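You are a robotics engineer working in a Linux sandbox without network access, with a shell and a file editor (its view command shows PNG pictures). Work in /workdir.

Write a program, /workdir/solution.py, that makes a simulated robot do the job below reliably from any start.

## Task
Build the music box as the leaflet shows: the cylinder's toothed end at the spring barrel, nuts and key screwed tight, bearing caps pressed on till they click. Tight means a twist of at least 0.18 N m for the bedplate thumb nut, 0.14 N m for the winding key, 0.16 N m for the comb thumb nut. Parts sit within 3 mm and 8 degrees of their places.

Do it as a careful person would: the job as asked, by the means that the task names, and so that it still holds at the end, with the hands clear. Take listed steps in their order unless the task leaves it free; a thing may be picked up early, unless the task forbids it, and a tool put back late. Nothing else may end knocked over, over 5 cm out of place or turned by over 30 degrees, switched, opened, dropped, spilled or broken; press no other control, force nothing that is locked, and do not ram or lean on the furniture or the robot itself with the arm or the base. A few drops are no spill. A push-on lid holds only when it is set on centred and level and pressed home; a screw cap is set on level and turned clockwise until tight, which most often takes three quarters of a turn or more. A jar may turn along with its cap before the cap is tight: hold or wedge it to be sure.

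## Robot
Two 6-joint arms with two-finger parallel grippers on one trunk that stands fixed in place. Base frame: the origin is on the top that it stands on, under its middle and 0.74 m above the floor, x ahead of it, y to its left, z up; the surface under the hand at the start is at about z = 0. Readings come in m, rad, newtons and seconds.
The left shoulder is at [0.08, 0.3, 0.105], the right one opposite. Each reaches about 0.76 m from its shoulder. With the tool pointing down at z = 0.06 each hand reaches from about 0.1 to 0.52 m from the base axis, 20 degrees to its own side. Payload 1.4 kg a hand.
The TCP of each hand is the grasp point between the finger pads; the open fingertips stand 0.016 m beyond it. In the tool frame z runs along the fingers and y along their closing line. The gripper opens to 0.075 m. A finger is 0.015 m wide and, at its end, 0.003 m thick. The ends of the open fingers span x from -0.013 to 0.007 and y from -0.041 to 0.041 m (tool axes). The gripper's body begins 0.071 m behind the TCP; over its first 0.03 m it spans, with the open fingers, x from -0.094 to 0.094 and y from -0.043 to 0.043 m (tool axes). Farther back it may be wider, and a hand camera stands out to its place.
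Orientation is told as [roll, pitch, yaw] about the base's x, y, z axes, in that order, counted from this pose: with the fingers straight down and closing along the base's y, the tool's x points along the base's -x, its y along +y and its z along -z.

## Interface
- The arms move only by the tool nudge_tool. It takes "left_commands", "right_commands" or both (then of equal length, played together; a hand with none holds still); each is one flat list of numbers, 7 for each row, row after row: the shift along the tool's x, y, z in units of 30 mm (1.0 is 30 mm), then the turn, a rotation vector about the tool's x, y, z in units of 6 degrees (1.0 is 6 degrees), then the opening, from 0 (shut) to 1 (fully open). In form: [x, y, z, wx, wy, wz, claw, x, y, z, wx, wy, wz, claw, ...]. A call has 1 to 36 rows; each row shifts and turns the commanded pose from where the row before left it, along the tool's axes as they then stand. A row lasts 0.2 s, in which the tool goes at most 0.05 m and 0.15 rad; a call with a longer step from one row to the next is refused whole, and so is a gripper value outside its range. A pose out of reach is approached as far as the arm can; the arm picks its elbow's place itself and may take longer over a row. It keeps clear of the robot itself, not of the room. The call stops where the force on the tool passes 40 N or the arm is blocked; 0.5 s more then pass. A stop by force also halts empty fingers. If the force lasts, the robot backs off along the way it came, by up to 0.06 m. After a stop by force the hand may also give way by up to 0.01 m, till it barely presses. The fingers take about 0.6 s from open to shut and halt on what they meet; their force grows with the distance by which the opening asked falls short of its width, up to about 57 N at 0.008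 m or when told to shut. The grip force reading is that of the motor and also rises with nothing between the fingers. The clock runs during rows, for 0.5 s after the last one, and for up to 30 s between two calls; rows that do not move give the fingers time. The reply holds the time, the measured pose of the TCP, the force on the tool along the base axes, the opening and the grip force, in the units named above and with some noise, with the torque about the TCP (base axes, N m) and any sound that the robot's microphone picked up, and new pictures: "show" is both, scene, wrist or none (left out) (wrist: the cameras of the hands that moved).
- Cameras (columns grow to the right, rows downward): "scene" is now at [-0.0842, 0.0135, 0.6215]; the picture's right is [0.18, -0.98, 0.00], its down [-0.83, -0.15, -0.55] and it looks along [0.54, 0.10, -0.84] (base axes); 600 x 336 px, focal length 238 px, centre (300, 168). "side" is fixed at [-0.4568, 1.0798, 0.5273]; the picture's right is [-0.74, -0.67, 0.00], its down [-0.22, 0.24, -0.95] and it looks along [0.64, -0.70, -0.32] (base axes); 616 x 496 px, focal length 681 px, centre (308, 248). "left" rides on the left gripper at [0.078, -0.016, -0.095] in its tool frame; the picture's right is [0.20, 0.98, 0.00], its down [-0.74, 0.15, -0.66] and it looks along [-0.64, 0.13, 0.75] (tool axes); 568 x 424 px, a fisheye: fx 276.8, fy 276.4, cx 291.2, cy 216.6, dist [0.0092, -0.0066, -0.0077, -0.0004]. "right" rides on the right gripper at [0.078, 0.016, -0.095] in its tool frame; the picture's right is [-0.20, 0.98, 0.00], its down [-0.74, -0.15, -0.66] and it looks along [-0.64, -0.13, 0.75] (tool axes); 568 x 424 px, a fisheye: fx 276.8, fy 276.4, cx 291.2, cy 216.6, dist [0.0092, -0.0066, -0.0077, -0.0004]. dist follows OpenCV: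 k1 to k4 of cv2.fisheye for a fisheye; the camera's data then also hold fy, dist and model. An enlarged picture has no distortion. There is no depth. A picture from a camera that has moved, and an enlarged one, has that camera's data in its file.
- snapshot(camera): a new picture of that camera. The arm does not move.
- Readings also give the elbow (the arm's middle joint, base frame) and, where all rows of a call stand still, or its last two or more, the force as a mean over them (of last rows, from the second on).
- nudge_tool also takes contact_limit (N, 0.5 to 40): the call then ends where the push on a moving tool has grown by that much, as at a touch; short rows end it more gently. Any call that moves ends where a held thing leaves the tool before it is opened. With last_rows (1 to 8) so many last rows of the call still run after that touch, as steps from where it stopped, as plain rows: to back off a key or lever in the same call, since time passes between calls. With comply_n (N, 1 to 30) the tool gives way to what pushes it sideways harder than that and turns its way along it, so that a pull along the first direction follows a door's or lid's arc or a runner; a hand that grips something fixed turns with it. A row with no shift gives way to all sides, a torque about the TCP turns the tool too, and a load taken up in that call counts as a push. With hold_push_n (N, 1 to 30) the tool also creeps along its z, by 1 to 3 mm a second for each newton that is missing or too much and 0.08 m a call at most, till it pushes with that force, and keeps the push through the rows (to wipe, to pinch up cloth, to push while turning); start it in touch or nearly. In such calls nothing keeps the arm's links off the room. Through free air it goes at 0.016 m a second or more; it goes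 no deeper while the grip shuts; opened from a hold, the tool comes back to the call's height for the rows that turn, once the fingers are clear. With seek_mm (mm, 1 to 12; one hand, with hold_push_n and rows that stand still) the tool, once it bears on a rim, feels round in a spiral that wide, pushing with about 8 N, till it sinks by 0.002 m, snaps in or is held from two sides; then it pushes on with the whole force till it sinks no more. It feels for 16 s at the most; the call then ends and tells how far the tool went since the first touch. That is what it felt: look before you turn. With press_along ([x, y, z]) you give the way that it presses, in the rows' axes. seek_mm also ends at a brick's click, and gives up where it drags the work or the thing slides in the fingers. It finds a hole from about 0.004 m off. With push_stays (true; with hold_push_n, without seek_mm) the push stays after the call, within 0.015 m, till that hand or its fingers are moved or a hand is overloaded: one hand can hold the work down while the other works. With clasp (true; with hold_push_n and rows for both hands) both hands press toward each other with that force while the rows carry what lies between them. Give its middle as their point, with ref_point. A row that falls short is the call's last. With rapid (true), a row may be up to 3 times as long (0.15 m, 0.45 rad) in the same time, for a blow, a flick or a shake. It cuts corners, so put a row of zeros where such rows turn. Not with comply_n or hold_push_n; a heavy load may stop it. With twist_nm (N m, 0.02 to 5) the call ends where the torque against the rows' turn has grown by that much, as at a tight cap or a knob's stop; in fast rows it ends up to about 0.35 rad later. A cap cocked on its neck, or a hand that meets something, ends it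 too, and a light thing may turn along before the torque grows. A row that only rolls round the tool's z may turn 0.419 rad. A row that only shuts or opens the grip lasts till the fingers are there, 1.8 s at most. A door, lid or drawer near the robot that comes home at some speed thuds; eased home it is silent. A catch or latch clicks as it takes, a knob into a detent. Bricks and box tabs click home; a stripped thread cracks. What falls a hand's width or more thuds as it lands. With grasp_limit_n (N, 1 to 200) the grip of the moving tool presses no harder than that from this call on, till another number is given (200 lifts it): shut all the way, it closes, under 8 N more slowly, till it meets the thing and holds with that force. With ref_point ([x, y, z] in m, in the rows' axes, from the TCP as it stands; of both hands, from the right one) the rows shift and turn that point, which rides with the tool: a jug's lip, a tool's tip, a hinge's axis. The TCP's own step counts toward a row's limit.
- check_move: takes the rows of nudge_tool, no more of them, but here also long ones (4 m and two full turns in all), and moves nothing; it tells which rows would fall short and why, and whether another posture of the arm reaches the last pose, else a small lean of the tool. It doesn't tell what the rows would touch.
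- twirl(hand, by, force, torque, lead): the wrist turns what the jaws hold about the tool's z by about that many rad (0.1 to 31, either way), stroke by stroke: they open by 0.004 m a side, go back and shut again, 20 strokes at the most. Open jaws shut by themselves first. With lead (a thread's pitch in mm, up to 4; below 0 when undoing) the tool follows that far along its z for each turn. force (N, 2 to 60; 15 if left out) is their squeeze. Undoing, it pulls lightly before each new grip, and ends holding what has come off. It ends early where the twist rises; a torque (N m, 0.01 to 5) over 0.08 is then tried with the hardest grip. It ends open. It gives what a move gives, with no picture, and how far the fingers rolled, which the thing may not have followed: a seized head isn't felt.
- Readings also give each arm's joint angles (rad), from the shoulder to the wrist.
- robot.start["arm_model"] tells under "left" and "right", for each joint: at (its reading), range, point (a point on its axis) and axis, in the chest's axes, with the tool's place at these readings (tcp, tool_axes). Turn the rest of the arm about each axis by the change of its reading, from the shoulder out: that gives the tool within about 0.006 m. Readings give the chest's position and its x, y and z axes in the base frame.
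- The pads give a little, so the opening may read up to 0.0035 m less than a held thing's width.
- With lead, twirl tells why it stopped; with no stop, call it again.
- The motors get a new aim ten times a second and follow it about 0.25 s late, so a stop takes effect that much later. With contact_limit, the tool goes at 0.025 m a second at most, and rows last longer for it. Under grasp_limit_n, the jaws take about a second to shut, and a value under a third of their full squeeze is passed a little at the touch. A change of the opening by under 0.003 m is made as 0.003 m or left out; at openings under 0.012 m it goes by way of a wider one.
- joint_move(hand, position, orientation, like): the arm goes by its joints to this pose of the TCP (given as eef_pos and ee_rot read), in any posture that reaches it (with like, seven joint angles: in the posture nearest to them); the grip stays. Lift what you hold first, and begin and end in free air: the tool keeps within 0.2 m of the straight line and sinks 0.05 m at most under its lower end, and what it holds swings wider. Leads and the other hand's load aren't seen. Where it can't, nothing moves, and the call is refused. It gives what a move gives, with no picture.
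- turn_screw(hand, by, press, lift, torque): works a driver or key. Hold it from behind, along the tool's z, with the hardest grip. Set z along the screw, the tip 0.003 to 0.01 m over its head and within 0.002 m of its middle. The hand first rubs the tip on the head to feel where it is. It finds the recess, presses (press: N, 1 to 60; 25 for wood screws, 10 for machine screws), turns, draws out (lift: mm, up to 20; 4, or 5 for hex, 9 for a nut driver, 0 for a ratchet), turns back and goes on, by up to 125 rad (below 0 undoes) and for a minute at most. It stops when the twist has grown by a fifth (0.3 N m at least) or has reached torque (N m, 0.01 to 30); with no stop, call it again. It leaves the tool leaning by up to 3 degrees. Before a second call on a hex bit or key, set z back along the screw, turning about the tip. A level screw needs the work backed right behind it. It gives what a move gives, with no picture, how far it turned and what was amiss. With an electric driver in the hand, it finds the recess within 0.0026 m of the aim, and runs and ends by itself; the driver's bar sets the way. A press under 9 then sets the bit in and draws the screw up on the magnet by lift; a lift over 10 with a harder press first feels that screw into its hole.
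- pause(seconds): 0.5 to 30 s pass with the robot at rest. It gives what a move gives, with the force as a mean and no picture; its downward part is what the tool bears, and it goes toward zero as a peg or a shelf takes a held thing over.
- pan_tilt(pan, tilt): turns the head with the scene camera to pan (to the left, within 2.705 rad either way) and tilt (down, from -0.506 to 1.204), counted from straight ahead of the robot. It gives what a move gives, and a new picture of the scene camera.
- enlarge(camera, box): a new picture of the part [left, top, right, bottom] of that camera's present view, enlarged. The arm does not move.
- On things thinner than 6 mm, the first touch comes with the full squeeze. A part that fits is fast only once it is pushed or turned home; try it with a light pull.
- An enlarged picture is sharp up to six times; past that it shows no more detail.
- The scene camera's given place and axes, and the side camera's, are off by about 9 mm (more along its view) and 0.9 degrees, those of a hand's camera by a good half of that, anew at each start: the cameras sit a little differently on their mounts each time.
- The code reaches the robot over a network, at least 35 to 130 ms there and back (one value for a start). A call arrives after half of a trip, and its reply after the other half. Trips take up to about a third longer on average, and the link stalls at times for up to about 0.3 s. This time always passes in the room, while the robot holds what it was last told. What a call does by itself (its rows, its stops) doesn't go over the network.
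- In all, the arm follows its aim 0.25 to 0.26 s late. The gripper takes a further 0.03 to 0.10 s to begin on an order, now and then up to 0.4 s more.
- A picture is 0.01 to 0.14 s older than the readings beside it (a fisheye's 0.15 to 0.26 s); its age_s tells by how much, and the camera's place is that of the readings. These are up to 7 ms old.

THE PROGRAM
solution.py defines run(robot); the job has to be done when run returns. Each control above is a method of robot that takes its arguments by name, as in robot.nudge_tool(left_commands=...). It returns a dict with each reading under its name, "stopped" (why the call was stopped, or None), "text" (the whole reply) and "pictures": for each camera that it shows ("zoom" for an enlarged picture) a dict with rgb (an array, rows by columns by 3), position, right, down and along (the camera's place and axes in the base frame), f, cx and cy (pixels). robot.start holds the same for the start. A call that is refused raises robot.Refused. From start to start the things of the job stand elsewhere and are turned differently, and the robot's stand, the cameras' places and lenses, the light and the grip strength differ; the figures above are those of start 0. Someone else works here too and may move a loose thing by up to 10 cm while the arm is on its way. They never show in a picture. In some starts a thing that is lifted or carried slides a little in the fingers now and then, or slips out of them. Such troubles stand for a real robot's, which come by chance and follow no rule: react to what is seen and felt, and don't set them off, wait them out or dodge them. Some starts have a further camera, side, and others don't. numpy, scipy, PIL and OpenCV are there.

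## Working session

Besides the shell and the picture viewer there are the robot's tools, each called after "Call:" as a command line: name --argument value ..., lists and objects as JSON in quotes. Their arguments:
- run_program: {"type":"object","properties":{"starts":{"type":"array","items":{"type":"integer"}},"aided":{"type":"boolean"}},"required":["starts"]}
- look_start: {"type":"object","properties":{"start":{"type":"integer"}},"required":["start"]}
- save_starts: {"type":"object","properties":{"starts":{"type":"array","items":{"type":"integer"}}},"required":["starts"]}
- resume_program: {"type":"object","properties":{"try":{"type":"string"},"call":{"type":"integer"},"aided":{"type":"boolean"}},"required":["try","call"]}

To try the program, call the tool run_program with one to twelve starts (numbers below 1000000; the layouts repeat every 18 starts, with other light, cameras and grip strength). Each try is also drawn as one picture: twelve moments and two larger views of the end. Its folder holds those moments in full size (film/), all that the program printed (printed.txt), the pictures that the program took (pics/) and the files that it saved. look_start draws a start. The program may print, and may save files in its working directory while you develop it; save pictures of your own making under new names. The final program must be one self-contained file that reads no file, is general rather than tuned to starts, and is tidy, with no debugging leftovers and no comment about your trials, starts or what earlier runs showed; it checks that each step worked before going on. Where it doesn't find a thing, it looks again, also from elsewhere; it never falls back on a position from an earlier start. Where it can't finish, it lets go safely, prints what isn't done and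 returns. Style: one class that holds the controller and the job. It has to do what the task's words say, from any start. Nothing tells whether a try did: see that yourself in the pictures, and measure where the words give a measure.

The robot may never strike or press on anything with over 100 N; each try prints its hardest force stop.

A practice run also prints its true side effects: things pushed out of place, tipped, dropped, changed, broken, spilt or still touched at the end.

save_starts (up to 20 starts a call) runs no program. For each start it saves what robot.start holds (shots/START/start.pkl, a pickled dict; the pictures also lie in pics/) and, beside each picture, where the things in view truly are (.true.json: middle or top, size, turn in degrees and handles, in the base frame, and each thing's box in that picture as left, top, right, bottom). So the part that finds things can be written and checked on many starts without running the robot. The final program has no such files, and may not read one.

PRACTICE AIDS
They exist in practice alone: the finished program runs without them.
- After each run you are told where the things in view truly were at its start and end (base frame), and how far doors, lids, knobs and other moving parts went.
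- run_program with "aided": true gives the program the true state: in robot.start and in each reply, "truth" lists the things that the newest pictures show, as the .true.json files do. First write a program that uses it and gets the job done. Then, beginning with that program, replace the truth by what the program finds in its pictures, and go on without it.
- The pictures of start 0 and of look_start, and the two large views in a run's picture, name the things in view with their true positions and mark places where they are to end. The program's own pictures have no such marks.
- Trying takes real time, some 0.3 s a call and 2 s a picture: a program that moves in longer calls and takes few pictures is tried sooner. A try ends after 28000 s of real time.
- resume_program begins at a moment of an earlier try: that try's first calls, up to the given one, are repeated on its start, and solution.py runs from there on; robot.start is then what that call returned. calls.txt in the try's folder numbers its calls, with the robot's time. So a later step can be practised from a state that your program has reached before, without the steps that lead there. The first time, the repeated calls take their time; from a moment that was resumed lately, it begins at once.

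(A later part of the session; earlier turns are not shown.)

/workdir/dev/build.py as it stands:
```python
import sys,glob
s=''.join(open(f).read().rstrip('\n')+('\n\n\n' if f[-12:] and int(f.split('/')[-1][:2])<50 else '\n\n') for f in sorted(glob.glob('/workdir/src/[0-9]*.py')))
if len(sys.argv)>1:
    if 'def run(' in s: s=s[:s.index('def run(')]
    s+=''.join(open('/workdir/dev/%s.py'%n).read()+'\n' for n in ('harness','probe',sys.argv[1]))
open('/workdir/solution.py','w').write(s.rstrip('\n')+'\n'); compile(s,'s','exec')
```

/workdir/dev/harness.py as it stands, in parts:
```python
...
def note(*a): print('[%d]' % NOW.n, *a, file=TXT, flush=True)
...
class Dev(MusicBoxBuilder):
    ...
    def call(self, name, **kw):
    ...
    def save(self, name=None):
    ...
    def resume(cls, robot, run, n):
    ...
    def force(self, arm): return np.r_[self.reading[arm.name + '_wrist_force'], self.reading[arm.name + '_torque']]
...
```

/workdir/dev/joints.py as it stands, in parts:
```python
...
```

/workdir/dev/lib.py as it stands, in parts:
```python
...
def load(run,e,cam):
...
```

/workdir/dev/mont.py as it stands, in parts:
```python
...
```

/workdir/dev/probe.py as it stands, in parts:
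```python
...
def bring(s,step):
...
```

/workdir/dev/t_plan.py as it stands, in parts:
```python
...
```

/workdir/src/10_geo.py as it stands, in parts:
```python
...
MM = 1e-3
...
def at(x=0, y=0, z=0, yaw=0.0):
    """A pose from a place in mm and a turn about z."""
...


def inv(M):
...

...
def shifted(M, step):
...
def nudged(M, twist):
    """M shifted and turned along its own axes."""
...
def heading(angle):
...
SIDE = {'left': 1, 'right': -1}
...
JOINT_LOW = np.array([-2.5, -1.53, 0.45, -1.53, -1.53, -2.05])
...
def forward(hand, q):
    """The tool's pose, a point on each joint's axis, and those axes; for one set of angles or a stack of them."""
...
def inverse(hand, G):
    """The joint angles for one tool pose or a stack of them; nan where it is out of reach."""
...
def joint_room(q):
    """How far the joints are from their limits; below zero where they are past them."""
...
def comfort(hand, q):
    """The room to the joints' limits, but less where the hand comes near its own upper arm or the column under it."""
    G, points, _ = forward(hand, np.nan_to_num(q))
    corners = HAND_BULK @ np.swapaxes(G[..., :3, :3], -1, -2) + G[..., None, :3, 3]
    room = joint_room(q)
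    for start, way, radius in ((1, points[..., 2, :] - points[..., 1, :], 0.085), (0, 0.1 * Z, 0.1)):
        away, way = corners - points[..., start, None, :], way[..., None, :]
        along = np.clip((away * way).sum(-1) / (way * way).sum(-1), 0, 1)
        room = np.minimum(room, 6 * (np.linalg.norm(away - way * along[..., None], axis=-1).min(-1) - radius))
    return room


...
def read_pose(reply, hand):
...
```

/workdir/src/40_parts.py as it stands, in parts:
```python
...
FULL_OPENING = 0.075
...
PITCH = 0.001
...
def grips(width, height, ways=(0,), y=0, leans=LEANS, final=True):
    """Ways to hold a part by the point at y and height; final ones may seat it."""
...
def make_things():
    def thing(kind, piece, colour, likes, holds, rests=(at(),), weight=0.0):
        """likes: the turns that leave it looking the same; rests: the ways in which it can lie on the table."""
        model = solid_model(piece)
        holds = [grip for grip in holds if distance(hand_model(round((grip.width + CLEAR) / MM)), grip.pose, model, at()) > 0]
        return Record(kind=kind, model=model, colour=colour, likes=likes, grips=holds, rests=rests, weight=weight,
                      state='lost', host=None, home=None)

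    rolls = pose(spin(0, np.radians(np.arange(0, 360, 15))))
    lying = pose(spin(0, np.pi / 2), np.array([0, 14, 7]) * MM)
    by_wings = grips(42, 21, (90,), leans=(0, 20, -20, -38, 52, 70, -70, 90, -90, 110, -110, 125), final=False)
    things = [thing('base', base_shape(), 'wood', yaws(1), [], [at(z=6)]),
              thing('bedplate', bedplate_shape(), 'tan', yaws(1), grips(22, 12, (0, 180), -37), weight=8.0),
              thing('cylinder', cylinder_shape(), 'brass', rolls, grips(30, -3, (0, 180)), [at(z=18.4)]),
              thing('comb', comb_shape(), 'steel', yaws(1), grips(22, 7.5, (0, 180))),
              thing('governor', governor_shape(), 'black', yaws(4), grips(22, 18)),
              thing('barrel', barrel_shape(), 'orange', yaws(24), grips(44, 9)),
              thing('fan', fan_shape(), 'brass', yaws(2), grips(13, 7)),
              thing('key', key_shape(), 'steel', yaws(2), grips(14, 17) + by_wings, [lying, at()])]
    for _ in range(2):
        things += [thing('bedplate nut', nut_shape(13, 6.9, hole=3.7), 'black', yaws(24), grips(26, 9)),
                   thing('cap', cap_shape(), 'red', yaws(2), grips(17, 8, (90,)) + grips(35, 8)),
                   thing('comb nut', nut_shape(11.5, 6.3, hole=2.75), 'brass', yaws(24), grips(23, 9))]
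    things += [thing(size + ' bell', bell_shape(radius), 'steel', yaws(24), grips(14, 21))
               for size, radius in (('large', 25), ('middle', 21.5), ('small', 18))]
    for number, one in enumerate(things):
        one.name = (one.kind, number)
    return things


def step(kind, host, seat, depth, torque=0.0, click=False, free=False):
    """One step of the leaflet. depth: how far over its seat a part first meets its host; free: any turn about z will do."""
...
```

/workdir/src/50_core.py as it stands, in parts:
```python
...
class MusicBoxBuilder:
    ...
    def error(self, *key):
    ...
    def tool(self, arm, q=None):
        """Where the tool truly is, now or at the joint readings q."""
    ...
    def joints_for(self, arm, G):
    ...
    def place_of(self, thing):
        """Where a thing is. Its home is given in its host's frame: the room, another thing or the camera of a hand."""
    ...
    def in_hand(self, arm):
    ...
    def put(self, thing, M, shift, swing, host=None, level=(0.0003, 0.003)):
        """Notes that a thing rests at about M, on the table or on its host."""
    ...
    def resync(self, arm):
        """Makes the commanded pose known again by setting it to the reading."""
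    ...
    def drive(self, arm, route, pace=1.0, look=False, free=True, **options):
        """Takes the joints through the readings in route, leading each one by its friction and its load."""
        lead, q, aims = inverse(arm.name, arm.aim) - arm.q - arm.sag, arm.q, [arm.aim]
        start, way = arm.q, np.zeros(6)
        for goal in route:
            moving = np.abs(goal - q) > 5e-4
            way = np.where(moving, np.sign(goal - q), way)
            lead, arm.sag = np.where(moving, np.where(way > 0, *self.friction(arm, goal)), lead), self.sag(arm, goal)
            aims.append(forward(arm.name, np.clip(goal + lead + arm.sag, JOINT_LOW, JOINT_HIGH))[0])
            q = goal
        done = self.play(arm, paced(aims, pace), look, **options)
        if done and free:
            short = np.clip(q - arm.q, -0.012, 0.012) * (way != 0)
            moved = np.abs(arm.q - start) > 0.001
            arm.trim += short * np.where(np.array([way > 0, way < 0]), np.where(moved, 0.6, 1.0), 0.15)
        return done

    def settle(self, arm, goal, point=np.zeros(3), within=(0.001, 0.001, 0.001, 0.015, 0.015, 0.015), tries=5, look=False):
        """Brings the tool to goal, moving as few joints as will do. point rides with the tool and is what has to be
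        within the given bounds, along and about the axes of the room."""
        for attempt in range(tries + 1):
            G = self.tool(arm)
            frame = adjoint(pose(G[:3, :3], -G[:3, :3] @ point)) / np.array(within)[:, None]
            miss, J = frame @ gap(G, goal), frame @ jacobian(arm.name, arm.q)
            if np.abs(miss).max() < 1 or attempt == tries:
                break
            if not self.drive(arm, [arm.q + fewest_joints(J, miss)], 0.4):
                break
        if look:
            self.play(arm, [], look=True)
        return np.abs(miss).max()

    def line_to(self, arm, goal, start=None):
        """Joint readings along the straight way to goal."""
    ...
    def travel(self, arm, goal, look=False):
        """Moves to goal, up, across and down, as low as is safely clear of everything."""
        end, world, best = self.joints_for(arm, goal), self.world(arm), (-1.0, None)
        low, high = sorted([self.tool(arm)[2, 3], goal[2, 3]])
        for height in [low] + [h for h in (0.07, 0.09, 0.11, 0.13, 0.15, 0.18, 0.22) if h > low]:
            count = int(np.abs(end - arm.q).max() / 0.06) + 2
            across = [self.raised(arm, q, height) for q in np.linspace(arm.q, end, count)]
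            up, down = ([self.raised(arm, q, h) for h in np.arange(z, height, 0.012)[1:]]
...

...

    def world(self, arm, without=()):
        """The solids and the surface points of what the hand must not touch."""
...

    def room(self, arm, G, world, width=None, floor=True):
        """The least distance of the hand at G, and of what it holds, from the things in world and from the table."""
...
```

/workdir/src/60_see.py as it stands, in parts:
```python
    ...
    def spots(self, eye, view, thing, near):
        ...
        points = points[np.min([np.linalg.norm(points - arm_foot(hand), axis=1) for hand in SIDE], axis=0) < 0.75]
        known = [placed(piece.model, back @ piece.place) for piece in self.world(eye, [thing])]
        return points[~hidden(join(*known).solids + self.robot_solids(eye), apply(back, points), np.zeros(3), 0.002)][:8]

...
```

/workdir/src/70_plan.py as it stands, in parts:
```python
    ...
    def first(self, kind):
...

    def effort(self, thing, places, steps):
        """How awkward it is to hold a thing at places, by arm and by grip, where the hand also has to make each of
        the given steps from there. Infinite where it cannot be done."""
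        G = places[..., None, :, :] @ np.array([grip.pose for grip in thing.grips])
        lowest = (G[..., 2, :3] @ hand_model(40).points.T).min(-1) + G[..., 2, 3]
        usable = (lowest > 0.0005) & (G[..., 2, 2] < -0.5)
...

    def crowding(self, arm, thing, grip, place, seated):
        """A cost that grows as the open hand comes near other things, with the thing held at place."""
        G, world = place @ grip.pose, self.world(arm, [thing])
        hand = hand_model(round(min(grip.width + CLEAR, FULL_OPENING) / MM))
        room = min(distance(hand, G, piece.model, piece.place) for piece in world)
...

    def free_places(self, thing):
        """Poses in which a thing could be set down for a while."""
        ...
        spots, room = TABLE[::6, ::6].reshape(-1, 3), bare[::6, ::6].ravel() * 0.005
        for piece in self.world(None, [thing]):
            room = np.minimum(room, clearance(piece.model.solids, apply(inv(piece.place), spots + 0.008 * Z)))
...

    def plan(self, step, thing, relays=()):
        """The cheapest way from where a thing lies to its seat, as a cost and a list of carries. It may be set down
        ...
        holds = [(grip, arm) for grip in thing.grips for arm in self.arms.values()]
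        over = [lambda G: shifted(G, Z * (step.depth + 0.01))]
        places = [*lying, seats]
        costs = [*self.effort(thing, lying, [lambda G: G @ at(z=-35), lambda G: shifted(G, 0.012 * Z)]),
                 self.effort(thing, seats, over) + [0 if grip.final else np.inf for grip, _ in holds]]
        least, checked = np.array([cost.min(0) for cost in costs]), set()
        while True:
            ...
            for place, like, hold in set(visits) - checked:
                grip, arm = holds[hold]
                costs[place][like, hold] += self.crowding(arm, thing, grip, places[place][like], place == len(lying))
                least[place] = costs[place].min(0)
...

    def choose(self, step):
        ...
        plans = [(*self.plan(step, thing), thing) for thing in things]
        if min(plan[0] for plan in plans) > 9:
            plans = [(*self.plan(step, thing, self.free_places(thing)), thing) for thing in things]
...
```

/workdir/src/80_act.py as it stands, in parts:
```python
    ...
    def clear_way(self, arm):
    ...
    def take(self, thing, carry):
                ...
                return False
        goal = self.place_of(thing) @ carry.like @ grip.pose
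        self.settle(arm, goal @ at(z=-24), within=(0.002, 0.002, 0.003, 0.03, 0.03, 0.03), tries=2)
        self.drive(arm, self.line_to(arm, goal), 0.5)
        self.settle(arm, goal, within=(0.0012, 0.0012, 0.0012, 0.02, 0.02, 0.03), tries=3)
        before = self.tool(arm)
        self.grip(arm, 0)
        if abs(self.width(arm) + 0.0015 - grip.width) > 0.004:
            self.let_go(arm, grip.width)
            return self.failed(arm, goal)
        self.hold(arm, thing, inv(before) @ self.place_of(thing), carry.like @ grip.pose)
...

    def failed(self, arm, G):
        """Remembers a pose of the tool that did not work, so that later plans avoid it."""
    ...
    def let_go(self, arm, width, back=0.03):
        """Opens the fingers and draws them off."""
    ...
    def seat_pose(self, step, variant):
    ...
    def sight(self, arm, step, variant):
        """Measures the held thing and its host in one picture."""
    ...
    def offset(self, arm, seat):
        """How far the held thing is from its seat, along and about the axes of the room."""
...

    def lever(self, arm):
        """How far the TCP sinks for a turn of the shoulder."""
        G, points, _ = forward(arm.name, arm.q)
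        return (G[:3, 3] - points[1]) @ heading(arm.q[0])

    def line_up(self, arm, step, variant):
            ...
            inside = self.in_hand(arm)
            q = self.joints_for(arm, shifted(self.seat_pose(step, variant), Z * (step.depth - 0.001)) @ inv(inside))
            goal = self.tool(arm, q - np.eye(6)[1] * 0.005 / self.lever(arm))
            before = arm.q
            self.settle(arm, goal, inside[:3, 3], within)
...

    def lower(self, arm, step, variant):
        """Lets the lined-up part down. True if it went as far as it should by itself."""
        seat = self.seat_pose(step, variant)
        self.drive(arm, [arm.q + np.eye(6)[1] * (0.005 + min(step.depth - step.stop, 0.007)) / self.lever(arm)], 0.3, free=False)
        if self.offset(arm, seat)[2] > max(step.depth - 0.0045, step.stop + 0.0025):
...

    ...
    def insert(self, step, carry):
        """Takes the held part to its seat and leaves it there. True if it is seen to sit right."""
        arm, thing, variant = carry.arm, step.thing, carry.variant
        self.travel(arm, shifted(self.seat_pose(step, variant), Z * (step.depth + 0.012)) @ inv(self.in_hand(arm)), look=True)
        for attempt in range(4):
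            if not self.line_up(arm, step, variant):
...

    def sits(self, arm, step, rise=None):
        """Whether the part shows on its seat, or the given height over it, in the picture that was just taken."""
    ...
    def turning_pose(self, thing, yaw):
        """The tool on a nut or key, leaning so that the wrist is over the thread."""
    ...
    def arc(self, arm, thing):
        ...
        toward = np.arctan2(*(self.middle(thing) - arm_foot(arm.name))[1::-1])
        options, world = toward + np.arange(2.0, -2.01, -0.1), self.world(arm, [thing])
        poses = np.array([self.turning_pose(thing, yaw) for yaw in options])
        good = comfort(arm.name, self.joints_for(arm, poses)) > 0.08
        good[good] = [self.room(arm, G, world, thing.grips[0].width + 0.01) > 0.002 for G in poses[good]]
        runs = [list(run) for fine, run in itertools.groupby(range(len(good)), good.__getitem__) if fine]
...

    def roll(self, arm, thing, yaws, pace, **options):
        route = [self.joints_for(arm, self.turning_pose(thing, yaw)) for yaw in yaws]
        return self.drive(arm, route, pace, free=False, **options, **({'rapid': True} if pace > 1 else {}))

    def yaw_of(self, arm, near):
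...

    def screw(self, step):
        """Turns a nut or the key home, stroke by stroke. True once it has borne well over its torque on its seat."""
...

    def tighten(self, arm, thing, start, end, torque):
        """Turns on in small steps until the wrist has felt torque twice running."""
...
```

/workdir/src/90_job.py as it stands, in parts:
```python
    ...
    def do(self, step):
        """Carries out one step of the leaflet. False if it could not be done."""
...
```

```bash
cd /workdir && python3 - <<'E'
s=open('src/80_act.py').read()
a=s.index("        goal = self.place_of(thing) @ carry.like @ grip.pose\n"); b=s.index("        before = self.tool(arm)\n        self.grip(arm, 0)")
s=s[:a]+'''        goal = self.place_of(thing) @ carry.like @ grip.pose
        if joint_room(self.joints_for(arm, goal)) < 0:
            return self.failed(arm, goal)
        self.settle(arm, goal @ at(z=-28), within=(0.003, 0.003, 0.005, 0.04, 0.04, 0.04), tries=2)
        hover = self.hover(arm, goal)
        self.drive(arm, self.line_to(arm, hover), 0.5)
        self.settle(arm, hover, 0.013 * Z, (0.0012, 0.0012, 0.002, 0.02, 0.02, 0.03), tries=3)
        self.dip(arm, (self.tool(arm) - goal)[2, 3])
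'''+s[b:]
s=s.replace('''    def lever(self, arm):
        """How far the TCP sinks for a turn of the shoulder."""
        G, points, _ = forward(arm.name, arm.q)
        return (G[:3, 3] - points[1]) @ heading(arm.q[0])
''','''    def shoulder_step(self, arm, depth):
        """The turn of the shoulder that sinks the TCP by depth."""
        G, points, _ = forward(arm.name, arm.q)
        return np.eye(6)[1] * depth / ((G[:3, 3] - points[1]) @ heading(arm.q[0]))

    def hover(self, arm, goal):
        """The pose just over goal from which the shoulder alone leads there; the other joints then stay as they are."""
        return self.tool(arm, self.joints_for(arm, goal) - self.shoulder_step(arm, 0.005))

    def dip(self, arm, depth):
        self.drive(arm, [arm.q + self.shoulder_step(arm, depth)], 0.3, free=False)
''')
s=s.replace('''            q = self.joints_for(arm, shifted(self.seat_pose(step, variant), Z * (step.depth - 0.001)) @ inv(inside))
            goal = self.tool(arm, q - np.eye(6)[1] * 0.005 / self.lever(arm))
''','''            goal = self.hover(arm, shifted(self.seat_pose(step, variant), Z * (step.depth - 0.001)) @ inv(inside))
''')
s=s.replace("self.drive(arm, [arm.q + np.eye(6)[1] * (0.005 + min(step.depth - step.stop, 0.007)) / self.lever(arm)], 0.3, free=False)","self.dip(arm, 0.005 + min(step.depth - step.stop, 0.007))")
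s=s.replace('''        arm, thing, variant = carry.arm, step.thing, carry.variant
        self.travel(arm, shifted(self.seat_pose(step, variant), Z * (step.depth + 0.012)) @ inv(self.in_hand(arm)), look=True)
''','''        arm, thing, variant = carry.arm, step.thing, self.best_seat(carry.arm, step, carry.grip.width)
        if variant is None or not self.travel(arm, shifted(self.seat_pose(step, variant), Z * (step.depth + 0.01))
                                              @ inv(self.in_hand(arm)), look=True):
            return False
''')
a=s.index("    def screw(self, step):"); b=s.index("    def tighten(")
s=s[:a]+'''    def stroke_start(self, thing, arc):
        """The yaw at which to grip next: the arc's first, or the first one in line with the wings of the key."""
        if thing.kind != 'key':
            return arc[0]
        wings = np.arctan2(*self.place_of(thing)[1::-1, 0])
        return arc[0] + 0.15 - (arc[0] + 0.15 - wings) % np.pi

    def screw(self, step):
        """Turns a nut or the key home, stroke by stroke. True once it has borne well over its torque on its seat."""
        thing, width = step.thing, step.thing.grips[0].width
        arm, arc = max([(arm, self.arc(arm, thing)) for arm in self.arms.values()], key=lambda pair: len(pair[1]))
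        self.clear_way(arm)
        arm.opening, lift, yaw = (width + 0.014) / FULL_OPENING, 0.02 * (thing.kind == 'key'), None
        for stroke in range(int(70 / max(1.0, 0.1 * len(arc)))):
            look, start = lift or stroke % 3 == 0 or step.rise < 0.0015, self.stroke_start(thing, arc)
            if yaw is None:
                self.travel(arm, shifted(self.turning_pose(thing, start), 0.02 * Z), look=True)
            else:
                self.roll(arm, thing, np.linspace(yaw, start, 30), 3, lift, look=look)
            if look:
                self.put(thing, nudged(thing.home, self.error(thing.name)), 0.0004, 0.15, thing.host, (0.002, 0.01))
                if not self.sits(arm, step):
                    return False
                start = self.stroke_start(thing, arc)
            if lift or yaw is None:
                self.settle(arm, shifted(self.turning_pose(thing, start), 0.02 * Z), within=(0.003, 0.003, 0.005, 0.05, 0.05, 0.1))
                self.drive(arm, self.line_to(arm, self.turning_pose(thing, start)), 0.7)
            self.settle(arm, self.turning_pose(thing, start), within=(0.003, 0.003, 0.002, 0.04, 0.04, 0.2), tries=3)
            self.grip(arm, 0)
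            start, near = self.yaw_of(arm, start), step.rise < 0.0012
            end = start - np.pi if lift and start - np.pi > arc[-1] else arc[-1]
            free = self.roll(arm, thing, np.linspace(start, end, 30)[1:], 0.8 if near else 3, twist_nm=0.25)
            tight = near and not free and self.tighten(arm, thing, self.yaw_of(arm, arc.mean()), arc[-1], step.torque + 0.2)
            yaw = self.yaw_of(arm, arc.mean())
            sunk = (start - yaw) / (2 * np.pi) * PITCH
            step.rise, thing.home = step.rise - sunk, nudged(thing.home, self.error(thing.name)) @ at(0, 0, -sunk / MM, yaw - start)
            self.error(thing.name)[:] = 0
            if tight:
                self.let_go(arm, width - 0.002)
                return self.sits(arm, step) and step.rise < 0.0012
            self.grip(arm, width + 0.014)
        return False

'''+s[b:]
s=s.replace('''    def roll(self, arm, thing, yaws, pace, **options):
        route = [self.joints_for(arm, self.turning_pose(thing, yaw)) for yaw in yaws]
''','''    def roll(self, arm, thing, yaws, pace, lift=0.0, **options):
        """Takes the tool round a thing through the yaws, first rising by lift."""
        poses = [shifted(self.turning_pose(thing, yaw), lift * Z) for yaw in yaws]
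        if lift:
            self.drive(arm, self.line_to(arm, poses[0]), 0.7, free=False)
        route = self.joints_for(arm, np.array(poses))
''')
s=s.replace('''        good = comfort(arm.name, self.joints_for(arm, poses)) > 0.08
''','''        good = np.minimum(*[comfort(arm.name, self.joints_for(arm, shifted(poses, z * Z))) for z in (0, 0.02)]) > 0.06
''')
open('src/80_act.py','w').write(s)

s=open('src/10_geo.py').read()
s=s.replace('''    room = joint_room(q)
    for start''','''    room = np.fmin(joint_room(q), 0.3 * (q[..., 2] - JOINT_LOW[2]))
    for start''')
s=s.replace('''"""The room to the joints' limits, but less where the hand comes near its own upper arm or the column under it."""''','''"""The room to the joints' limits, but less for a stretched arm and for a hand near its own upper arm or column."""''')
open('src/10_geo.py','w').write(s)

s=open('src/50_core.py').read()
s=s.replace('''        low, high = sorted([self.tool(arm)[2, 3], goal[2, 3]])
''','''        low = min(self.tool(arm)[2, 3], goal[2, 3])
        if joint_room(end) < -0.02:
            return False
''')
s=s.replace('''            arm.trim += short * np.where(np.array([way > 0, way < 0]), np.where(moved, 0.6, 1.0), 0.15)
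''','''            arm.trim += short * np.where(np.array([way > 0, way < 0]), np.where(moved, 0.6, 1.0), 0.15)
            arm.trim = arm.trim.clip(-0.03, 0.03)
''')
s=s.replace('''        """Takes the joints through the readings in route, leading each one by its friction and its load."""
''','''        """Takes the joints through the readings in route, leading each one by its friction and its load. Moves that
        are free of contact correct that lead."""
        if not np.isfinite(route).all():
            return False
''')
s=s.replace('''            if np.abs(miss).max() < 1 or attempt == tries:''','''            if not np.abs(miss).max() > 1 or attempt == tries:''')
s=s.replace('''        within the given bounds, along and about the axes of the room."""
''','''        within the given bounds, along and about the axes of the room."""
        if not np.isfinite(goal).all():
            return np.inf
''')
open('src/50_core.py','w').write(s)

s=open('src/70_plan.py').read()
s=s.replace('''    def effort(self, thing, places, steps):
        """How awkward it is to hold a thing at places, by arm and by grip, where the hand also has to make each of
        the given steps from there. Infinite where it cannot be done."""
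        G = places[..., None, :, :] @ np.array([grip.pose for grip in thing.grips])
''','''    def effort(self, grasps, places, steps):
        """How awkward it is to hold a thing at places, by grasp and by arm, where the hand also has to make each of
        the given steps from there. Infinite where it cannot be done."""
        G = places[..., None, :, :] @ np.array(grasps)
''')
s=s.replace('''    def crowding(self, arm, thing, grip, place, seated):
        """A cost that grows as the open hand comes near other things, with the thing held at place."""
        G, world = place @ grip.pose, self.world(arm, [thing])
''','''    def crowding(self, thing, grip, place, seated):
        """A cost that grows as the open hand comes near other things, with the thing held at place."""
        G, world = place @ grip.pose, self.world([thing])
''')
s=s.replace("self.crowding(arm, thing, grip, places","self.crowding(thing, grip, places").replace("                grip, arm = holds[hold]\n","                grip = holds[hold][0]\n")
s=s.replace('''        over = [lambda G: shifted(G, Z * (step.depth + 0.01))]
        places = [*lying, seats]
        costs = [*self.effort(thing, lying, [lambda G: G @ at(z=-35), lambda G: shifted(G, 0.012 * Z)]),
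                 self.effort(thing, seats, over) + [0 if grip.final else np.inf for grip, _ in holds]]
''','''        places, grasps = [*lying, seats], [grip.pose for grip in thing.grips]
        costs = [*self.effort(grasps, lying, [lambda G: G @ at(z=-35), lambda G: shifted(G, 0.012 * Z)]),
                 self.seating(step, grasps, seats) + [0 if grip.final else np.inf for grip, _ in holds]]
''')
s=s.replace('''    def free_places(self''','''    def seating(self, step, grasps, seats):
        return 1.5 * self.effort(grasps, seats, [lambda G: shifted(G, Z * (step.depth + 0.01))])

    def best_seat(self, arm, step, width):
        """Which of its seats suits the held thing best, as it lies in the fingers; None if none will do."""
        grip = Record(pose=inv(self.in_hand(arm)), width=width)
        seats = self.place_of(self.first(step.host)) @ self.seats(step, arm.held)
        costs = self.seating(step, [grip.pose], seats)[:, list(self.arms).index(arm.name)]
        costs = [cost + self.crowding(arm.held, grip, seat, True) if np.isfinite(cost) else cost for cost, seat in zip(costs, seats)]
        return int(np.argmin(costs)) if np.isfinite(min(costs)) else None

    def free_places(self''')
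s=s.replace("self.world(None, [thing])","self.world([thing])").replace("min(plan[0] for plan in plans) > 9","min(plan[0] for plan in plans) > 10")
open('src/70_plan.py','w').write(s)
import glob
for f in glob.glob('src/*.py'):
    s=open(f).read(); t=s.replace("self.world(arm, [thing])","self.world([thing])").replace("self.world(eye, [thing])","self.world([thing])").replace("self.world(arm)","self.world()").replace("def world(self, arm, without=())","def world(self, without=())")
    if t!=s: open(f,'w').write(t)
s=open('src/40_parts.py').read()
s=s.replace("grips(26, 9)","grips(26, 11)").replace("grips(23, 9)","grips(23, 11)")
open('src/40_parts.py','w').write(s)
E
cat > dev/x_e.py <<'E'
def run(robot):
    s = Dev.resume(robot,'024_start13',346)
    try:
        s.arms['right'].trim*=0.3
        for k in (7,9,10,11):
            ok=s.do(s.steps[k]); s.save('step %d %s'%(k,ok))
            if not ok: break
    finally: s.save()
E
python3 dev/build.py x_e; python3 dev/t_plan.py | tail -18
```

```text
[('base', 0), ('bedplate', 12), ('cylinder', 16), ('comb', 12), ('governor', 8), ('barrel', 8), ('fan', 8), ('key', 20), ('bedplate nut', 8), ('cap', 16), ('comb nut', 8), ('bedplate nut', 8), ('cap', 16), ('comb nut', 8), ('large bell', 8), ('middle bell', 8), ('small bell', 8)]
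[0] plan bedplate#1 0.0s left lean 0 -> [0.37 0.08 0.03];
[0] plan bedplate nut#11 0.1s left lean 0 -> [0.34 0.18 0.03];
[0] plan bedplate nut#8 0.0s left lean 0 -> [ 0.34 -0.02  0.03];
[0] plan cylinder#2 0.0s right lean 25 -> [0.39 0.08 0.06];
[0] plan cap#9 0.0s left lean 0 -> [0.39 0.15 0.07];
[0] plan cap#12 0.0s left lean 10 -> [0.39 0.02 0.07];
[0] plan comb#3 0.0s right lean 20 -> [0.34 0.08 0.06];
[0] plan comb nut#10 0.0s right lean 20 -> [0.34 0.12 0.07];
[0] plan comb nut#13 0.0s right lean 10 -> [0.34 0.04 0.07];
[0] plan governor#4 0.0s right lean 20 -> [ 0.4  -0.02  0.03];
[0] plan barrel#5 0.1s left lean 0 -> [0.4  0.18 0.03];
[0] plan fan#6 0.1s right lean 10 -> [ 0.4  -0.02  0.06];
[0] plan key#7 1.1s left lean 0 -> [-0.    0.61  0.01]; left lean 52 -> [ 0.22 -0.05  0.  ]; left lean 0 -> [0.4  0.18 0.06];
[0] plan large bell#14 0.4s right lean 0 -> [ 0.13 -0.02  0.  ]; left lean 20 -> [0.46 0.14 0.08];
[0] plan middle bell#15 0.0s right lean 40 -> [0.46 0.08 0.08];
[0] plan small bell#16 0.0s left lean 30 -> [0.46 0.03 0.08];
```

Call:
resume_program --try "024_start13" --call 346 --aided true

```text
start 13: the program ran to its end; ended at 599 s after 87 calls; force stops 0; side effects: mb comb nut1 is still touched; picture: runs/026_start13/film.png
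truly, at the start (base frame, m): bedplate middle [0.47, 0.385, 0.026], turned -90.0 degrees; spring barrel middle [0.325, 0.488, 0.012], turned -151.0 degrees; pinned cylinder middle [0.495, -0.203, 0.018], turned -83.0 degrees; steel comb middle [0.388, -0.162, 0.006], turned -110.0 degrees; governor middle [0.208, -0.264, 0.024], turned 76.0 degrees; governor fan middle [0.156, 0.028, 0.007], turned -105.0 degrees; large bell middle [0.313, -0.282, 0.013], turned -112.0 degrees; middle bell middle [0.593, -0.409, 0.013], turned -107.0 degrees; small bell middle [0.228, 0.009, 0.013], turned 158.0 degrees; bedplate thumb nut middle [0.358, 0.271, 0.009], turned 93.0 degrees; bedplate thumb nut middle [0.291, 0.421, 0.009], turned -2.0 degrees; winding key middle [0.269, 0.277, 0.007], turned -102.0 degrees; bearing cap middle [0.216, 0.346, 0.008], turned -38.0 degrees; bearing cap middle [0.171, 0.442, 0.008], turned -92.0 degrees; comb thumb nut middle [0.411, -0.312, 0.009], turned 144.0 degrees; comb thumb nut middle [0.409, -0.422, 0.009], turned 104.0 degrees
truly, at the end (base frame, m): bedplate middle [0.375, 0.08, 0.055], turned -90.0 degrees; spring barrel middle [0.325, 0.488, 0.012], turned -151.0 degrees; pinned cylinder middle [0.389, 0.08, 0.058], turned -90.0 degrees; steel comb middle [0.349, 0.08, 0.063], turned -90.0 degrees; governor middle [0.208, -0.264, 0.024], turned 76.0 degrees; governor fan middle [0.156, 0.028, 0.007], turned -105.0 degrees; large bell middle [0.313, -0.282, 0.013], turned -112.0 degrees; middle bell middle [0.593, -0.409, 0.013], turned -107.0 degrees; small bell middle [0.228, 0.009, 0.013], turned 158.0 degrees; bedplate thumb nut middle [0.358, 0.271, 0.009], turned 93.0 degrees; bedplate thumb nut middle [0.338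, 0.18, 0.043], turned -83.0 degrees; winding key middle [0.269, 0.277, 0.007], turned -102.0 degrees; bearing cap middle [0.388, 0.014, 0.076], turned -92.0 degrees; bearing cap middle [0.388, 0.146, 0.076], turned -89.0 degrees; comb thumb nut middle [0.338, 0.116, 0.096], turned -120.0 degrees; music box plinth middle [0.395, 0.08, 0.052], turned -90.0 degrees
```

```bash
cd /workdir && cat runs/026*/trace.txt | cut -c1-170 | grep -v 'see . b[ae]s\?d\?[ep]' | grep -v 'settle 0'; cd dev; python3 inhand.py 026
```

```text
[346] plan comb nut#10 0.1s right lean 30 -> [0.34 0.12 0.07];
[348]   see r comb nut#10 0.84 n139 s1.3 [ -1.7  -1.4   0.4 -13.7  -9.1  -1.1]
[350]   settle 1 calls 0.4 [0.4 0.3 0.3]
[354]   see r comb nut#10 0.71 n96 s1.4 [-0.1 -0.1  1.4 -5.9 27.  -0.1]
[354] took True 0.0221 [-0.5 -0.1 -4. ]
[356]   see r comb nut#10 0.79 n96 s0.4 [-0.  -0.4  0.2 -2.9 -2.7  0. ]
[361]   settle 5 calls 4.2 [1.5 1.9 4.5]
[363]   see r comb nut#10 0.78 n96 s0.3 [-0.  -0.1  0.1 -0.8 -1.7  0. ]
[368]   settle 5 calls 1.2 [0.2 0.5 0.2]
[370]   see r comb nut#10 0.78 n96 s0.2 [-0.  -0.1  0.1  0.2 -0.5  0. ]
[375]   settle 5 calls 1.1 [ 0.7 -0.2 -0.6]
[377]   see r comb nut#10 0.78 n96 s0.2 [-0.   0.   0.   0.1  0.4  0. ]
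[382]   settle 5 calls 1.1 [ 0.7  0.1 -0.1]
[384]   see r comb nut#10 0.79 n96 s0.2 [-0.  -0.   0.   0.   0.2  0. ]
[389]   settle 5 calls 5.3 [2.7 2.3 2.3]
[391] lower False [ 2.   3.5 18.3 28.7 -5.6 54.8] -> [ 2.   3.6 13.  20.9  1.6 55.9] [-1.4 -1.9  1.8]
[393]   see r comb nut#10 0.79 n96 s0.2 [-0.  -0.1  0.  -2.2  2.4 -0. ]
[398]   settle 5 calls 7.2 [3.1 3.4 7.8]
[400]   see r comb nut#10 0.79 n95 s0.2 [-0.  -0.   0.  -1.8  1.7  0. ]
[405]   settle 5 calls 1.0 [ 0.8 -0.1 -0.6]
[407]   see r comb nut#10 0.78 n95 s0.2 [-0.  -0.   0.  -0.8  1.7 -0. ]
[408] lower False [ 0.1  0.1 15.9 -0.4  1.1 36.4] -> [-1.4  0.9 12.3 -4.   8.9 40.2] [-3.7 -4.9  2.7]
[410]   see r comb nut#10 0.77 n95 s0.6 [-0.   0.   0.  -8.7  0.   0.1]
[411]   settle 1 calls 0.8 [ 0.1 -0.2 -0.2]
[413]   see r comb nut#10 0.77 n95 s0.5 [-0.  -0.1  0.1 -6.7  1.8 -0. ]
[415]   settle 2 calls 0.9 [-0.1  0.5  1. ]
[417]   see r comb nut#10 0.77 n95 s0.5 [-0.  -0.   0.1 -5.9  2.4 -0.1]
[418] lower False [ -0.1   0.3  16.7   2.1 -11.   46.5] -> [ 0.   0.3 11.9 -5.9 -7.8 51. ] [-2.3 -4.3  4.2]
[420]   see r comb nut#10 0.79 n95 s0.8 [ -0.    0.    0.  -11.4   0.6   0. ]
[425]   settle 5 calls 1.9 [ 1.2  0.2 -0.2]
[427]   see r comb nut#10 0.78 n95 s0.7 [-0.  -0.   0.1 -9.5  1.3 -0.1]
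[431]   settle 4 calls 1.0 [-0.2  0.2 -0.3]
[432] lower False [-0.4  0.1 15.8 -8.  -1.3 32.1] -> [  0.3   0.9  12.  -13.6  -0.9  37.1] [-4.5 -5.4 -0.6]
[433] CHECKPOINT step 7 False clock 599.0 real 119
/026_start13 (('comb nut', 10), 'right') 13 true-est [ 0.1  0.8 -0.5  0.9] sd [0.3 0.3 0.8 0.5]
```

```bash
cd /workdir/dev && python3 joints.py 026 383 391 right;  python3 joints.py 026 415 419 right; python3 - <<'E'
import pickle,glob
log=pickle.load(open(glob.glob('/workdir/runs/026*')[0]+'/log.pkl','rb'))
for e in log:
    if e['n'] in (407,408,417,418,431,432): print(e['n'],[(t['name'],t['centre'],t['tilt']) for t in e.get('truth',[]) if t['name'] in('comb thumb nut','steel comb') and t['centre'][2]>0.03])
print([t for e in log for t in e.get('truth',[]) if 'plinth' in t['name']][:1])
E
S=800 C=2 python3 show.py 026 416 417
```

```text
383 rows 3 dq [0. 0. 0. 0. 0. 0.] tcp [338.9 109.3 104.3] F [-0.4  0.5  2. ] [0.89 0.65 1.07 1.02 0.37 0.63]
      lead after [  7.   7.  32. -22. -18. -10.]
385 rows 2 dq [-1.  1. -2.  2.  2.  5.] tcp [339.6 109.  104.2] F [ 1.1 -0.3  1.2] 
      lead after [  8.   6.  34. -24. -20.  21.]
386 rows 3 dq [-0. -2.  4. -0.  6.  9.] tcp [339. 109. 104.] F [5.5 6.  1.3] 
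      lead after [  9. -47.  30. -24.  10.  21.]
387 rows 1 dq [ 1. -3.  0. -1. -0.  1.] tcp [338.7 109.5 105.3] F [7.  6.7 2.1] 
      lead after [  7. -48.  30. -23.  10.  27.]
388 rows 1 dq [ -1. -11.  16.  -7.   1.   7.] tcp [337.7 107.8 105.7] F [5.5 6.9 1.1] 
      lead after [  8. -37.  13. -16.   9.  27.]
389 rows 2 dq [ -1.   2.  -4. -19.   4.  12.] tcp [341.2 111.7 107.9] F [4.5 4.8 0.4] 
      lead after [  9. -39.  17. -25.   5.  16.]
390 rows 3 dq [ 1. -2.  2. -2. -2. -2.] tcp [340.8 112.3 107.6] F [ 1.1  2.8 -1.1] 
      lead after [  8. -37.  15. -23.   7.  18.]
391 rows 4 dq [-0. 16. -4.  1.  1.  1.] tcp [341.  112.5 102.3] F [-1.4 -1.9  1.8] 
415 rows 1 dq [0. 0. 0. 0. 0. 0.] tcp [338.5 110.  106.5] F [-0.8 -0.6  1.5] [0.89 0.64 1.09 1.01 0.36 0.65]
      lead after [ 10.  13.  27. -24.   7.  27.]
416 rows 3 dq [ 0. -0.  1. -1. -0. -0.] tcp [338.4 110.  106.3] F [-0.2 -1.   1.7] 
      lead after [ 10.  13.  25. -23.   7.  27.]
418 rows 2 dq [ 1. 11. -1.  2. -1.  5.] tcp [338.7 109.8 101.3] F [-2.3 -4.3  4.2] 
      lead after [  9.  25.  27. -25.   8.  22.]
419 rows 8 dq [ -2. -13.  -7.   6. -17. -61.] tcp [337.8 108.6 107.5] F [ 0.1  0.4 -4.5] 
407 [('steel comb', [0.349, 0.08, 0.063], 0), ('comb thumb nut', [0.338, 0.118, 0.093], 1)]
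408 [('steel comb', [0.349, 0.08, 0.063], 0), ('comb thumb nut', [0.337, 0.119, 0.09], 1)]
417 [('steel comb', [0.349, 0.08, 0.063], 0), ('comb thumb nut', [0.338, 0.118, 0.094], 1)]
418 [('steel comb', [0.349, 0.08, 0.063], 0), ('comb thumb nut', [0.338, 0.118, 0.089], 0)]
431 [('steel comb', [0.349, 0.08, 0.063], 0), ('comb thumb nut', [0.338, 0.118, 0.094], 0)]
432 [('steel comb', [0.349, 0.08, 0.063], 0), ('comb thumb nut', [0.339, 0.118, 0.09], 1)]
[{'name': 'music box plinth', 'centre': [0.395, 0.08, 0.052], 'size': [0.29, 0.19, 0.104], 'yaw': -90.0, 'tilt': 0, 'foot_top_z': [0.0, 0.104]}]
```

View /workdir/dev/m1.png

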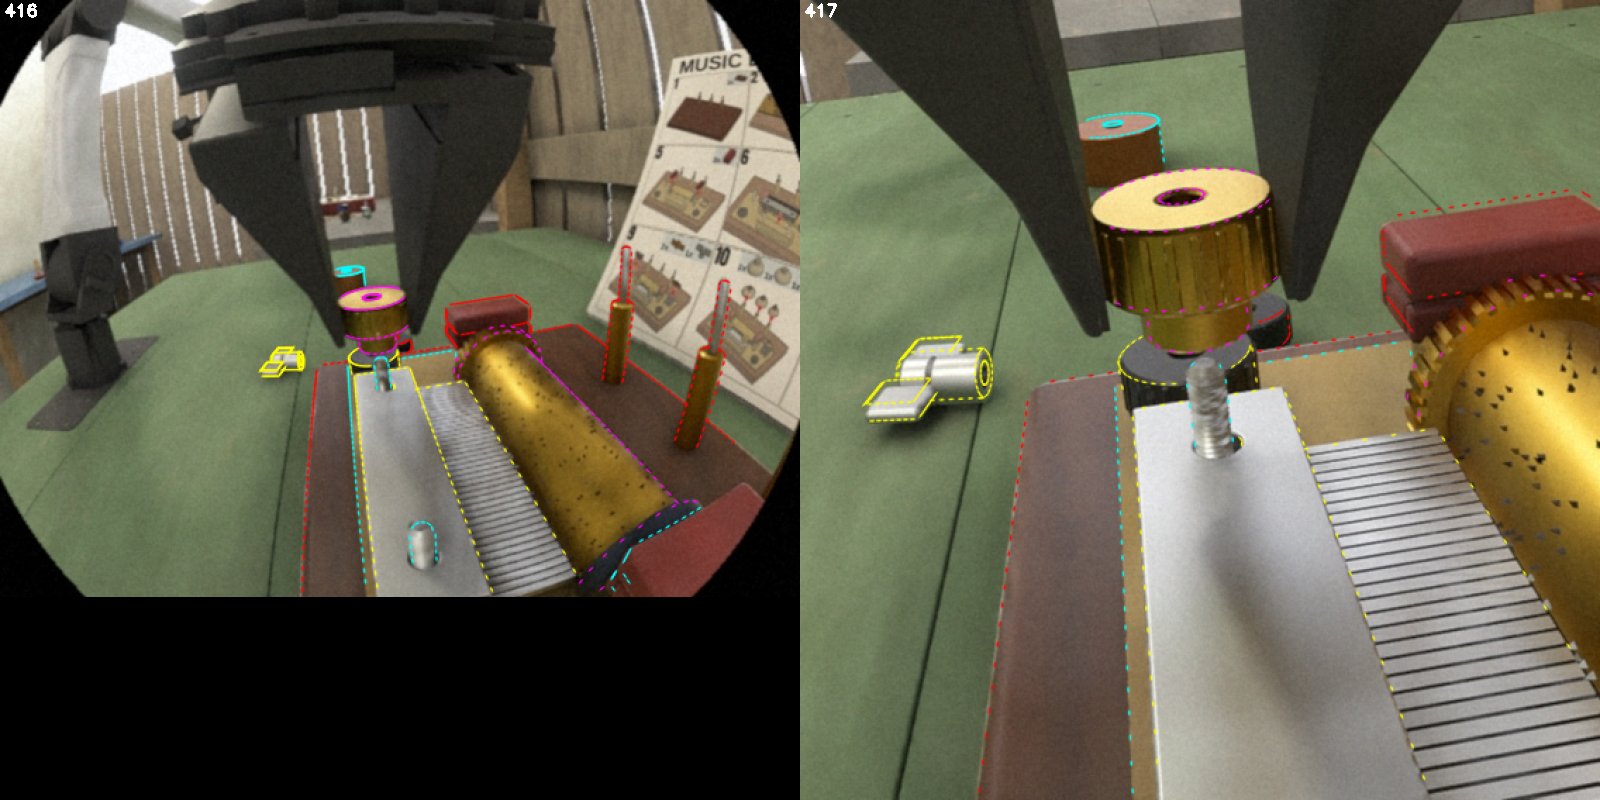

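```bash
cd /workdir/dev && python3 - <<'E'
from lib import *
log=pickle.load(open(glob.glob('/workdir/runs/026*')[0]+'/log.pkl','rb')); L=[e for e in log if 'left_eef_pos' in e][5:60]
np.set_printoptions(precision=5)
for e in L[:3]: print(e['left_eef_pos'],e['left_ee_rot'],e['left_joint angles'])
np.set_printoptions(precision=2)
for k in ('left_eef_pos','left_ee_rot','left_joint angles'): print(k,np.std([e[k] for e in L],0)*1e3)
print('ik',np.std([inverse('left',read_pose(e,'left')) for e in L],0)*1e3)
Q=np.array([inverse('right',read_pose(e,'right')) for e in L]); A=np.array([e['right_joint angles'] for e in L]); print(Q[0],A[0])
for run in ('021','024','026'):
  log=pickle.load(open(glob.glob('/workdir/runs/%s*'%run)[0]+'/log.pkl','rb')); L=[e for e in log if 'left_eef_pos' in e]
  for h in SIDE:
    Q=np.array([inverse(h,read_pose(e,h)) for e in L]); A=np.array([e[h+'_joint angles'] for e in L])
    B=np.c_[A[:,0],A[:,1],A[:,3],A[:,4],A[:,5],A[:,6]]; print(h,np.abs(A[:,2]).max(),[np.round(np.polyfit(B[:,k],Q[:,k],1),3) for k in range(6)] if np.ptp(Q[:,0])>.3 else '')
E
cat > x_e.py <<'E'
def run(robot):
    s = Dev.resume(robot,'024_start13',346)
    try:
        s.arms['right'].trim*=0.3
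        step=s.steps[7]; arm,v=bring(s,step); seat=s.seat_pose(step,v)
        for off in ((0,0.002,0),(0.0025,0,0),(-0.002,-0.002,0)):
            inside=s.in_hand(arm); s.settle(arm,s.hover(arm,shifted(seat,Z*(step.depth-0.001)+off)@inv(inside)),inside[:3,3],(0.0006,0.0006,0.0015,0.03,0.03,0.1))
            s.lower(arm,step,v); t=s.reading['clock']
            tr=lambda:[t['centre'] for t in NOW.truth if 'comb th' in t['name'] and t['centre'][2]>0.03]
            note(tr())
            s.call('nudge_tool',right_commands=[0,0,0,0,0,0,0]*2,hold_push_n=4,seek_mm=4,press_along=[float(x) for x in -s.tool(arm)[2,:3]])
            note('seek %.1fs'%(s.reading['clock']-t),s.offset(arm,seat)*1e3,s.force(arm),tr())
            s.resync(arm); note('resync',s.offset(arm,seat)*1e3,s.force(arm),tr())
            s.drive(arm,s.line_to(arm,shifted(seat,Z*(step.depth+0.008))@inv(s.in_hand(arm))),0.3,True,False); s.sight(arm,step,v)
    finally: s.save()
E
cd ..; python3 dev/build.py x_e
```

```text
[0.16, 0.5882, 0.1542] [0.024, -0.241, 1.22] [-1.223, 0.075, 0.0, 1.616, 1.208, 1.595, -0.002]
[0.1598, 0.5882, 0.1543] [0.024, -0.242, 1.222] [-1.223, 0.075, 0.0, 1.618, 1.208, 1.595, -0.002]
[0.1598, 0.5881, 0.1543] [0.024, -0.242, 1.222] [-1.223, 0.075, 0.0, 1.618, 1.208, 1.595, -0.002]
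left_eef_pos [0.31 0.05 0.26]
left_ee_rot [0.67 1.6  1.05]
left_joint angles [0.   1.61 0.   1.03 1.08 0.96 1.  ]
ik [0.96 1.69 1.   0.92 0.85 1.01]
[-0.02  0.07  2.15  0.44 -0.05 -0.07] [-0.02  0.07  0.    2.15  0.44  1.62  0.07]
left 0.0 [array([-1.,  0.]), array([1., 0.]), array([ 1., -0.]), array([ 1., -0.]), array([ 1.  , -1.57]), array([1., 0.])]
right 0.0 [array([1., 0.]), array([1., 0.]), array([1., 0.]), array([ 1., -0.]), array([-1.  ,  1.57]), array([-1.,  0.])]
left 0.0 [array([-1., -0.]), array([ 1., -0.]), array([ 1., -0.]), array([ 1., -0.]), array([ 1.  , -1.57]), array([ 1., -0.])]
right 0.0 [array([1., 0.]), array([ 1., -0.]), array([ 1., -0.]), array([1., 0.]), array([-1.  ,  1.57]), array([-1., -0.])]
left 0.0 
right 0.0 [array([ 1., -0.]), array([ 1., -0.]), array([ 1., -0.]), array([ 1., -0.]), array([-1.  ,  1.57]), array([-1.,  0.])]
```

Call:
resume_program --try "024_start13" --call 346 --aided true

```text
start 13: the program crashed; ended at 569 s after 20 calls; force stops 0; side effects: mb comb is still touched; mb comb nut1 is still touched; mb bearing1 is still touched; picture: runs/027_start13/film.png
truly, at the start (base frame, m): bedplate middle [0.47, 0.385, 0.026], turned -90.0 degrees; spring barrel middle [0.325, 0.488, 0.012], turned -151.0 degrees; pinned cylinder middle [0.495, -0.203, 0.018], turned -83.0 degrees; steel comb middle [0.388, -0.162, 0.006], turned -110.0 degrees; governor middle [0.208, -0.264, 0.024], turned 76.0 degrees; governor fan middle [0.156, 0.028, 0.007], turned -105.0 degrees; large bell middle [0.313, -0.282, 0.013], turned -112.0 degrees; middle bell middle [0.593, -0.409, 0.013], turned -107.0 degrees; small bell middle [0.228, 0.009, 0.013], turned 158.0 degrees; bedplate thumb nut middle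 [0.358, 0.271, 0.009], turned 93.0 degrees; bedplate thumb nut middle [0.291, 0.421, 0.009], turned -2.0 degrees; winding key middle [0.269, 0.277, 0.007], turned -102.0 degrees; bearing cap middle [0.216, 0.346, 0.008], turned -38.0 degrees; bearing cap middle [0.171, 0.442, 0.008], turned -92.0 degrees; comb thumb nut middle [0.411, -0.312, 0.009], turned 144.0 degrees; comb thumb nut middle [0.409, -0.422, 0.009], turned 104.0 degrees
truly, at the end (base frame, m): bedplate middle [0.388, 0.09, 0.055], turned -87.0 degrees; spring barrel middle [0.325, 0.488, 0.012], turned -151.0 degrees; pinned cylinder middle [0.401, 0.091, 0.058], turned -87.0 degrees; steel comb middle [0.362, 0.09, 0.063], turned -87.0 degrees; governor middle [0.208, -0.264, 0.024], turned 76.0 degrees; governor fan middle [0.156, 0.028, 0.007], turned -105.0 degrees; large bell middle [0.313, -0.282, 0.013], turned -112.0 degrees; middle bell middle [0.593, -0.409, 0.013], turned -107.0 degrees; small bell middle [0.228, 0.009, 0.013], turned 158.0 degrees; bedplate thumb nut middle [0.358, 0.271, 0.009], turned 93.0 degrees; bedplate thumb nut middle [0.346, 0.189, 0.043], turned -80.0 degrees; winding key middle [0.269, 0.277, 0.007], turned -102.0 degrees; bearing cap middle [0.404, 0.025, 0.076], turned -89.0 degrees; bearing cap middle [0.398, 0.157, 0.076], turned -86.0 degrees; comb thumb nut middle [0.372, 0.03, 0.062], turned 90.0 degrees; comb thumb nut middle [0.409, -0.422, 0.009], turned 104.0 degrees
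Traceback (most recent call last):
  File "solution.py", line 1740, in run
    s.resync(arm); note('resync',s.offset(arm,seat)*1e3,s.force(arm),tr())
    ~~~~~~~~^^^^^
  File "solution.py", line 832, in resync
    self.call('joint_move', hand=hand, position=list(self.reading[hand + '_eef_pos']),
    ~~~~~~~~~^^^^^^^^^^^^^^^^^^^^^^^^^^^^^^^^^^^^^^^^^^^^^^^^^^^^^^^^^^^^^^^^^^^^^^^^^
  File "solution.py", line 1626, in call
    t = time.time(); r = super().call(name, **kw); NOW.n += 1
                         ~~~~~~~~~~~~^^^^^^^^^^^^
  File "solution.py", line 807, in call
    reply = getattr(self.robot, name)(**arguments)
Refused: it found no way there; nothing moved
```

```bash
cd /workdir && cat runs/027*/trace.txt | cut -c1-250 | grep -v 'see . b[ae]s\?d\?[ep]' | grep -v 'settle 0' | tail -32
```

```text
[346] plan comb nut#10 0.1s right lean 30 -> [0.34 0.12 0.07];
[348]   see r comb nut#10 0.86 n139 s1.2 [ -1.9  -0.9   0.4 -13.5  -6.7  -0.9]
[350]   settle 1 calls 0.4 [-0.5  0.5 -0. ]
[354]   see r comb nut#10 0.71 n96 s1.4 [-0.2 -0.   1.3 -6.8 28.2 -0.1]
[354] took True 0.0221 [ 0.5  1.6 -3.9]
[354] took True 0.0221 [ 0.5   1.6  -3.9   0.04 -0.06 -0.06]
[355]   MISS right base#0 share 0.00 n 0
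[355]   MISS right bedplate#1 share 0.00 n 0
[355]   see r comb nut#10 0.90 n48 s0.5 [ 0.1  0.  -0.1 -2.8  6.3  0.1]
[355] lined False
[355] CHECKPOINT lined clock 510.2 real 14
[358]   bear 3: 0.1 [-1.5 -3.7 -0.8]
[358] lower True [  68.7 -428.2  -49.9   10.4   37.9  944.2] -> [  32.8 -213.9    0.1   11.3   26.7   -7.3] [-1.5 -3.7 -0.8]
[358] [[0.373, -0.098, 0.077]]
[359] TEXT the right tool went since the first touch: [-0.0005, -0.0012, -0.0044]
[359] seek 21.6s [  29.46 -214.6   -67.48   44.28   12.15   -3.62] [ 1.7  -1.4   3.    0.27  0.    0.  ] []
[360] resync [  29.73 -214.38  -67.46   45.17   11.05   -3.8 ] [-0.3   0.5   0.2  -0.04  0.03  0.01] []
[361]   MISS right base#0 share 0.28 n 61
[361]   MISS right bedplate#1 share 0.22 n 65
[361]   see r comb nut#10 0.95 n79 s0.4 [ 0.1 -0.1 -0.1  2.5  5.3  0.2]
[364]   bear 3: -13.1 [-11.6 -16.9  -2. ]
[364] lower True [  29.8 -214.4  -67.5   46.2   12.7   -3.7] -> [ 31.5 -82.2 -13.1  80.2 -43.7  40.9] [-11.6 -16.9  -2. ]
[364] [[0.371, 0.03, 0.064]]
[365] TEXT right hand out of reach, approached as far as the arm can: row 2 (row 2: joint 4, 6 at its end (1 is at the shoulder); short by 0.0 m and 0.0 rad)
[365] TEXT the right tool went since the first touch: [0.0003, 0.0, -0.0028]
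[365] seek 20.0s [ 31.14 -82.88 -17.14  58.19 -97.12  22.95] [ -4.5  -11.     0.7    0.03  -0.2    0.03] [[0.372, 0.03, 0.062]]
```

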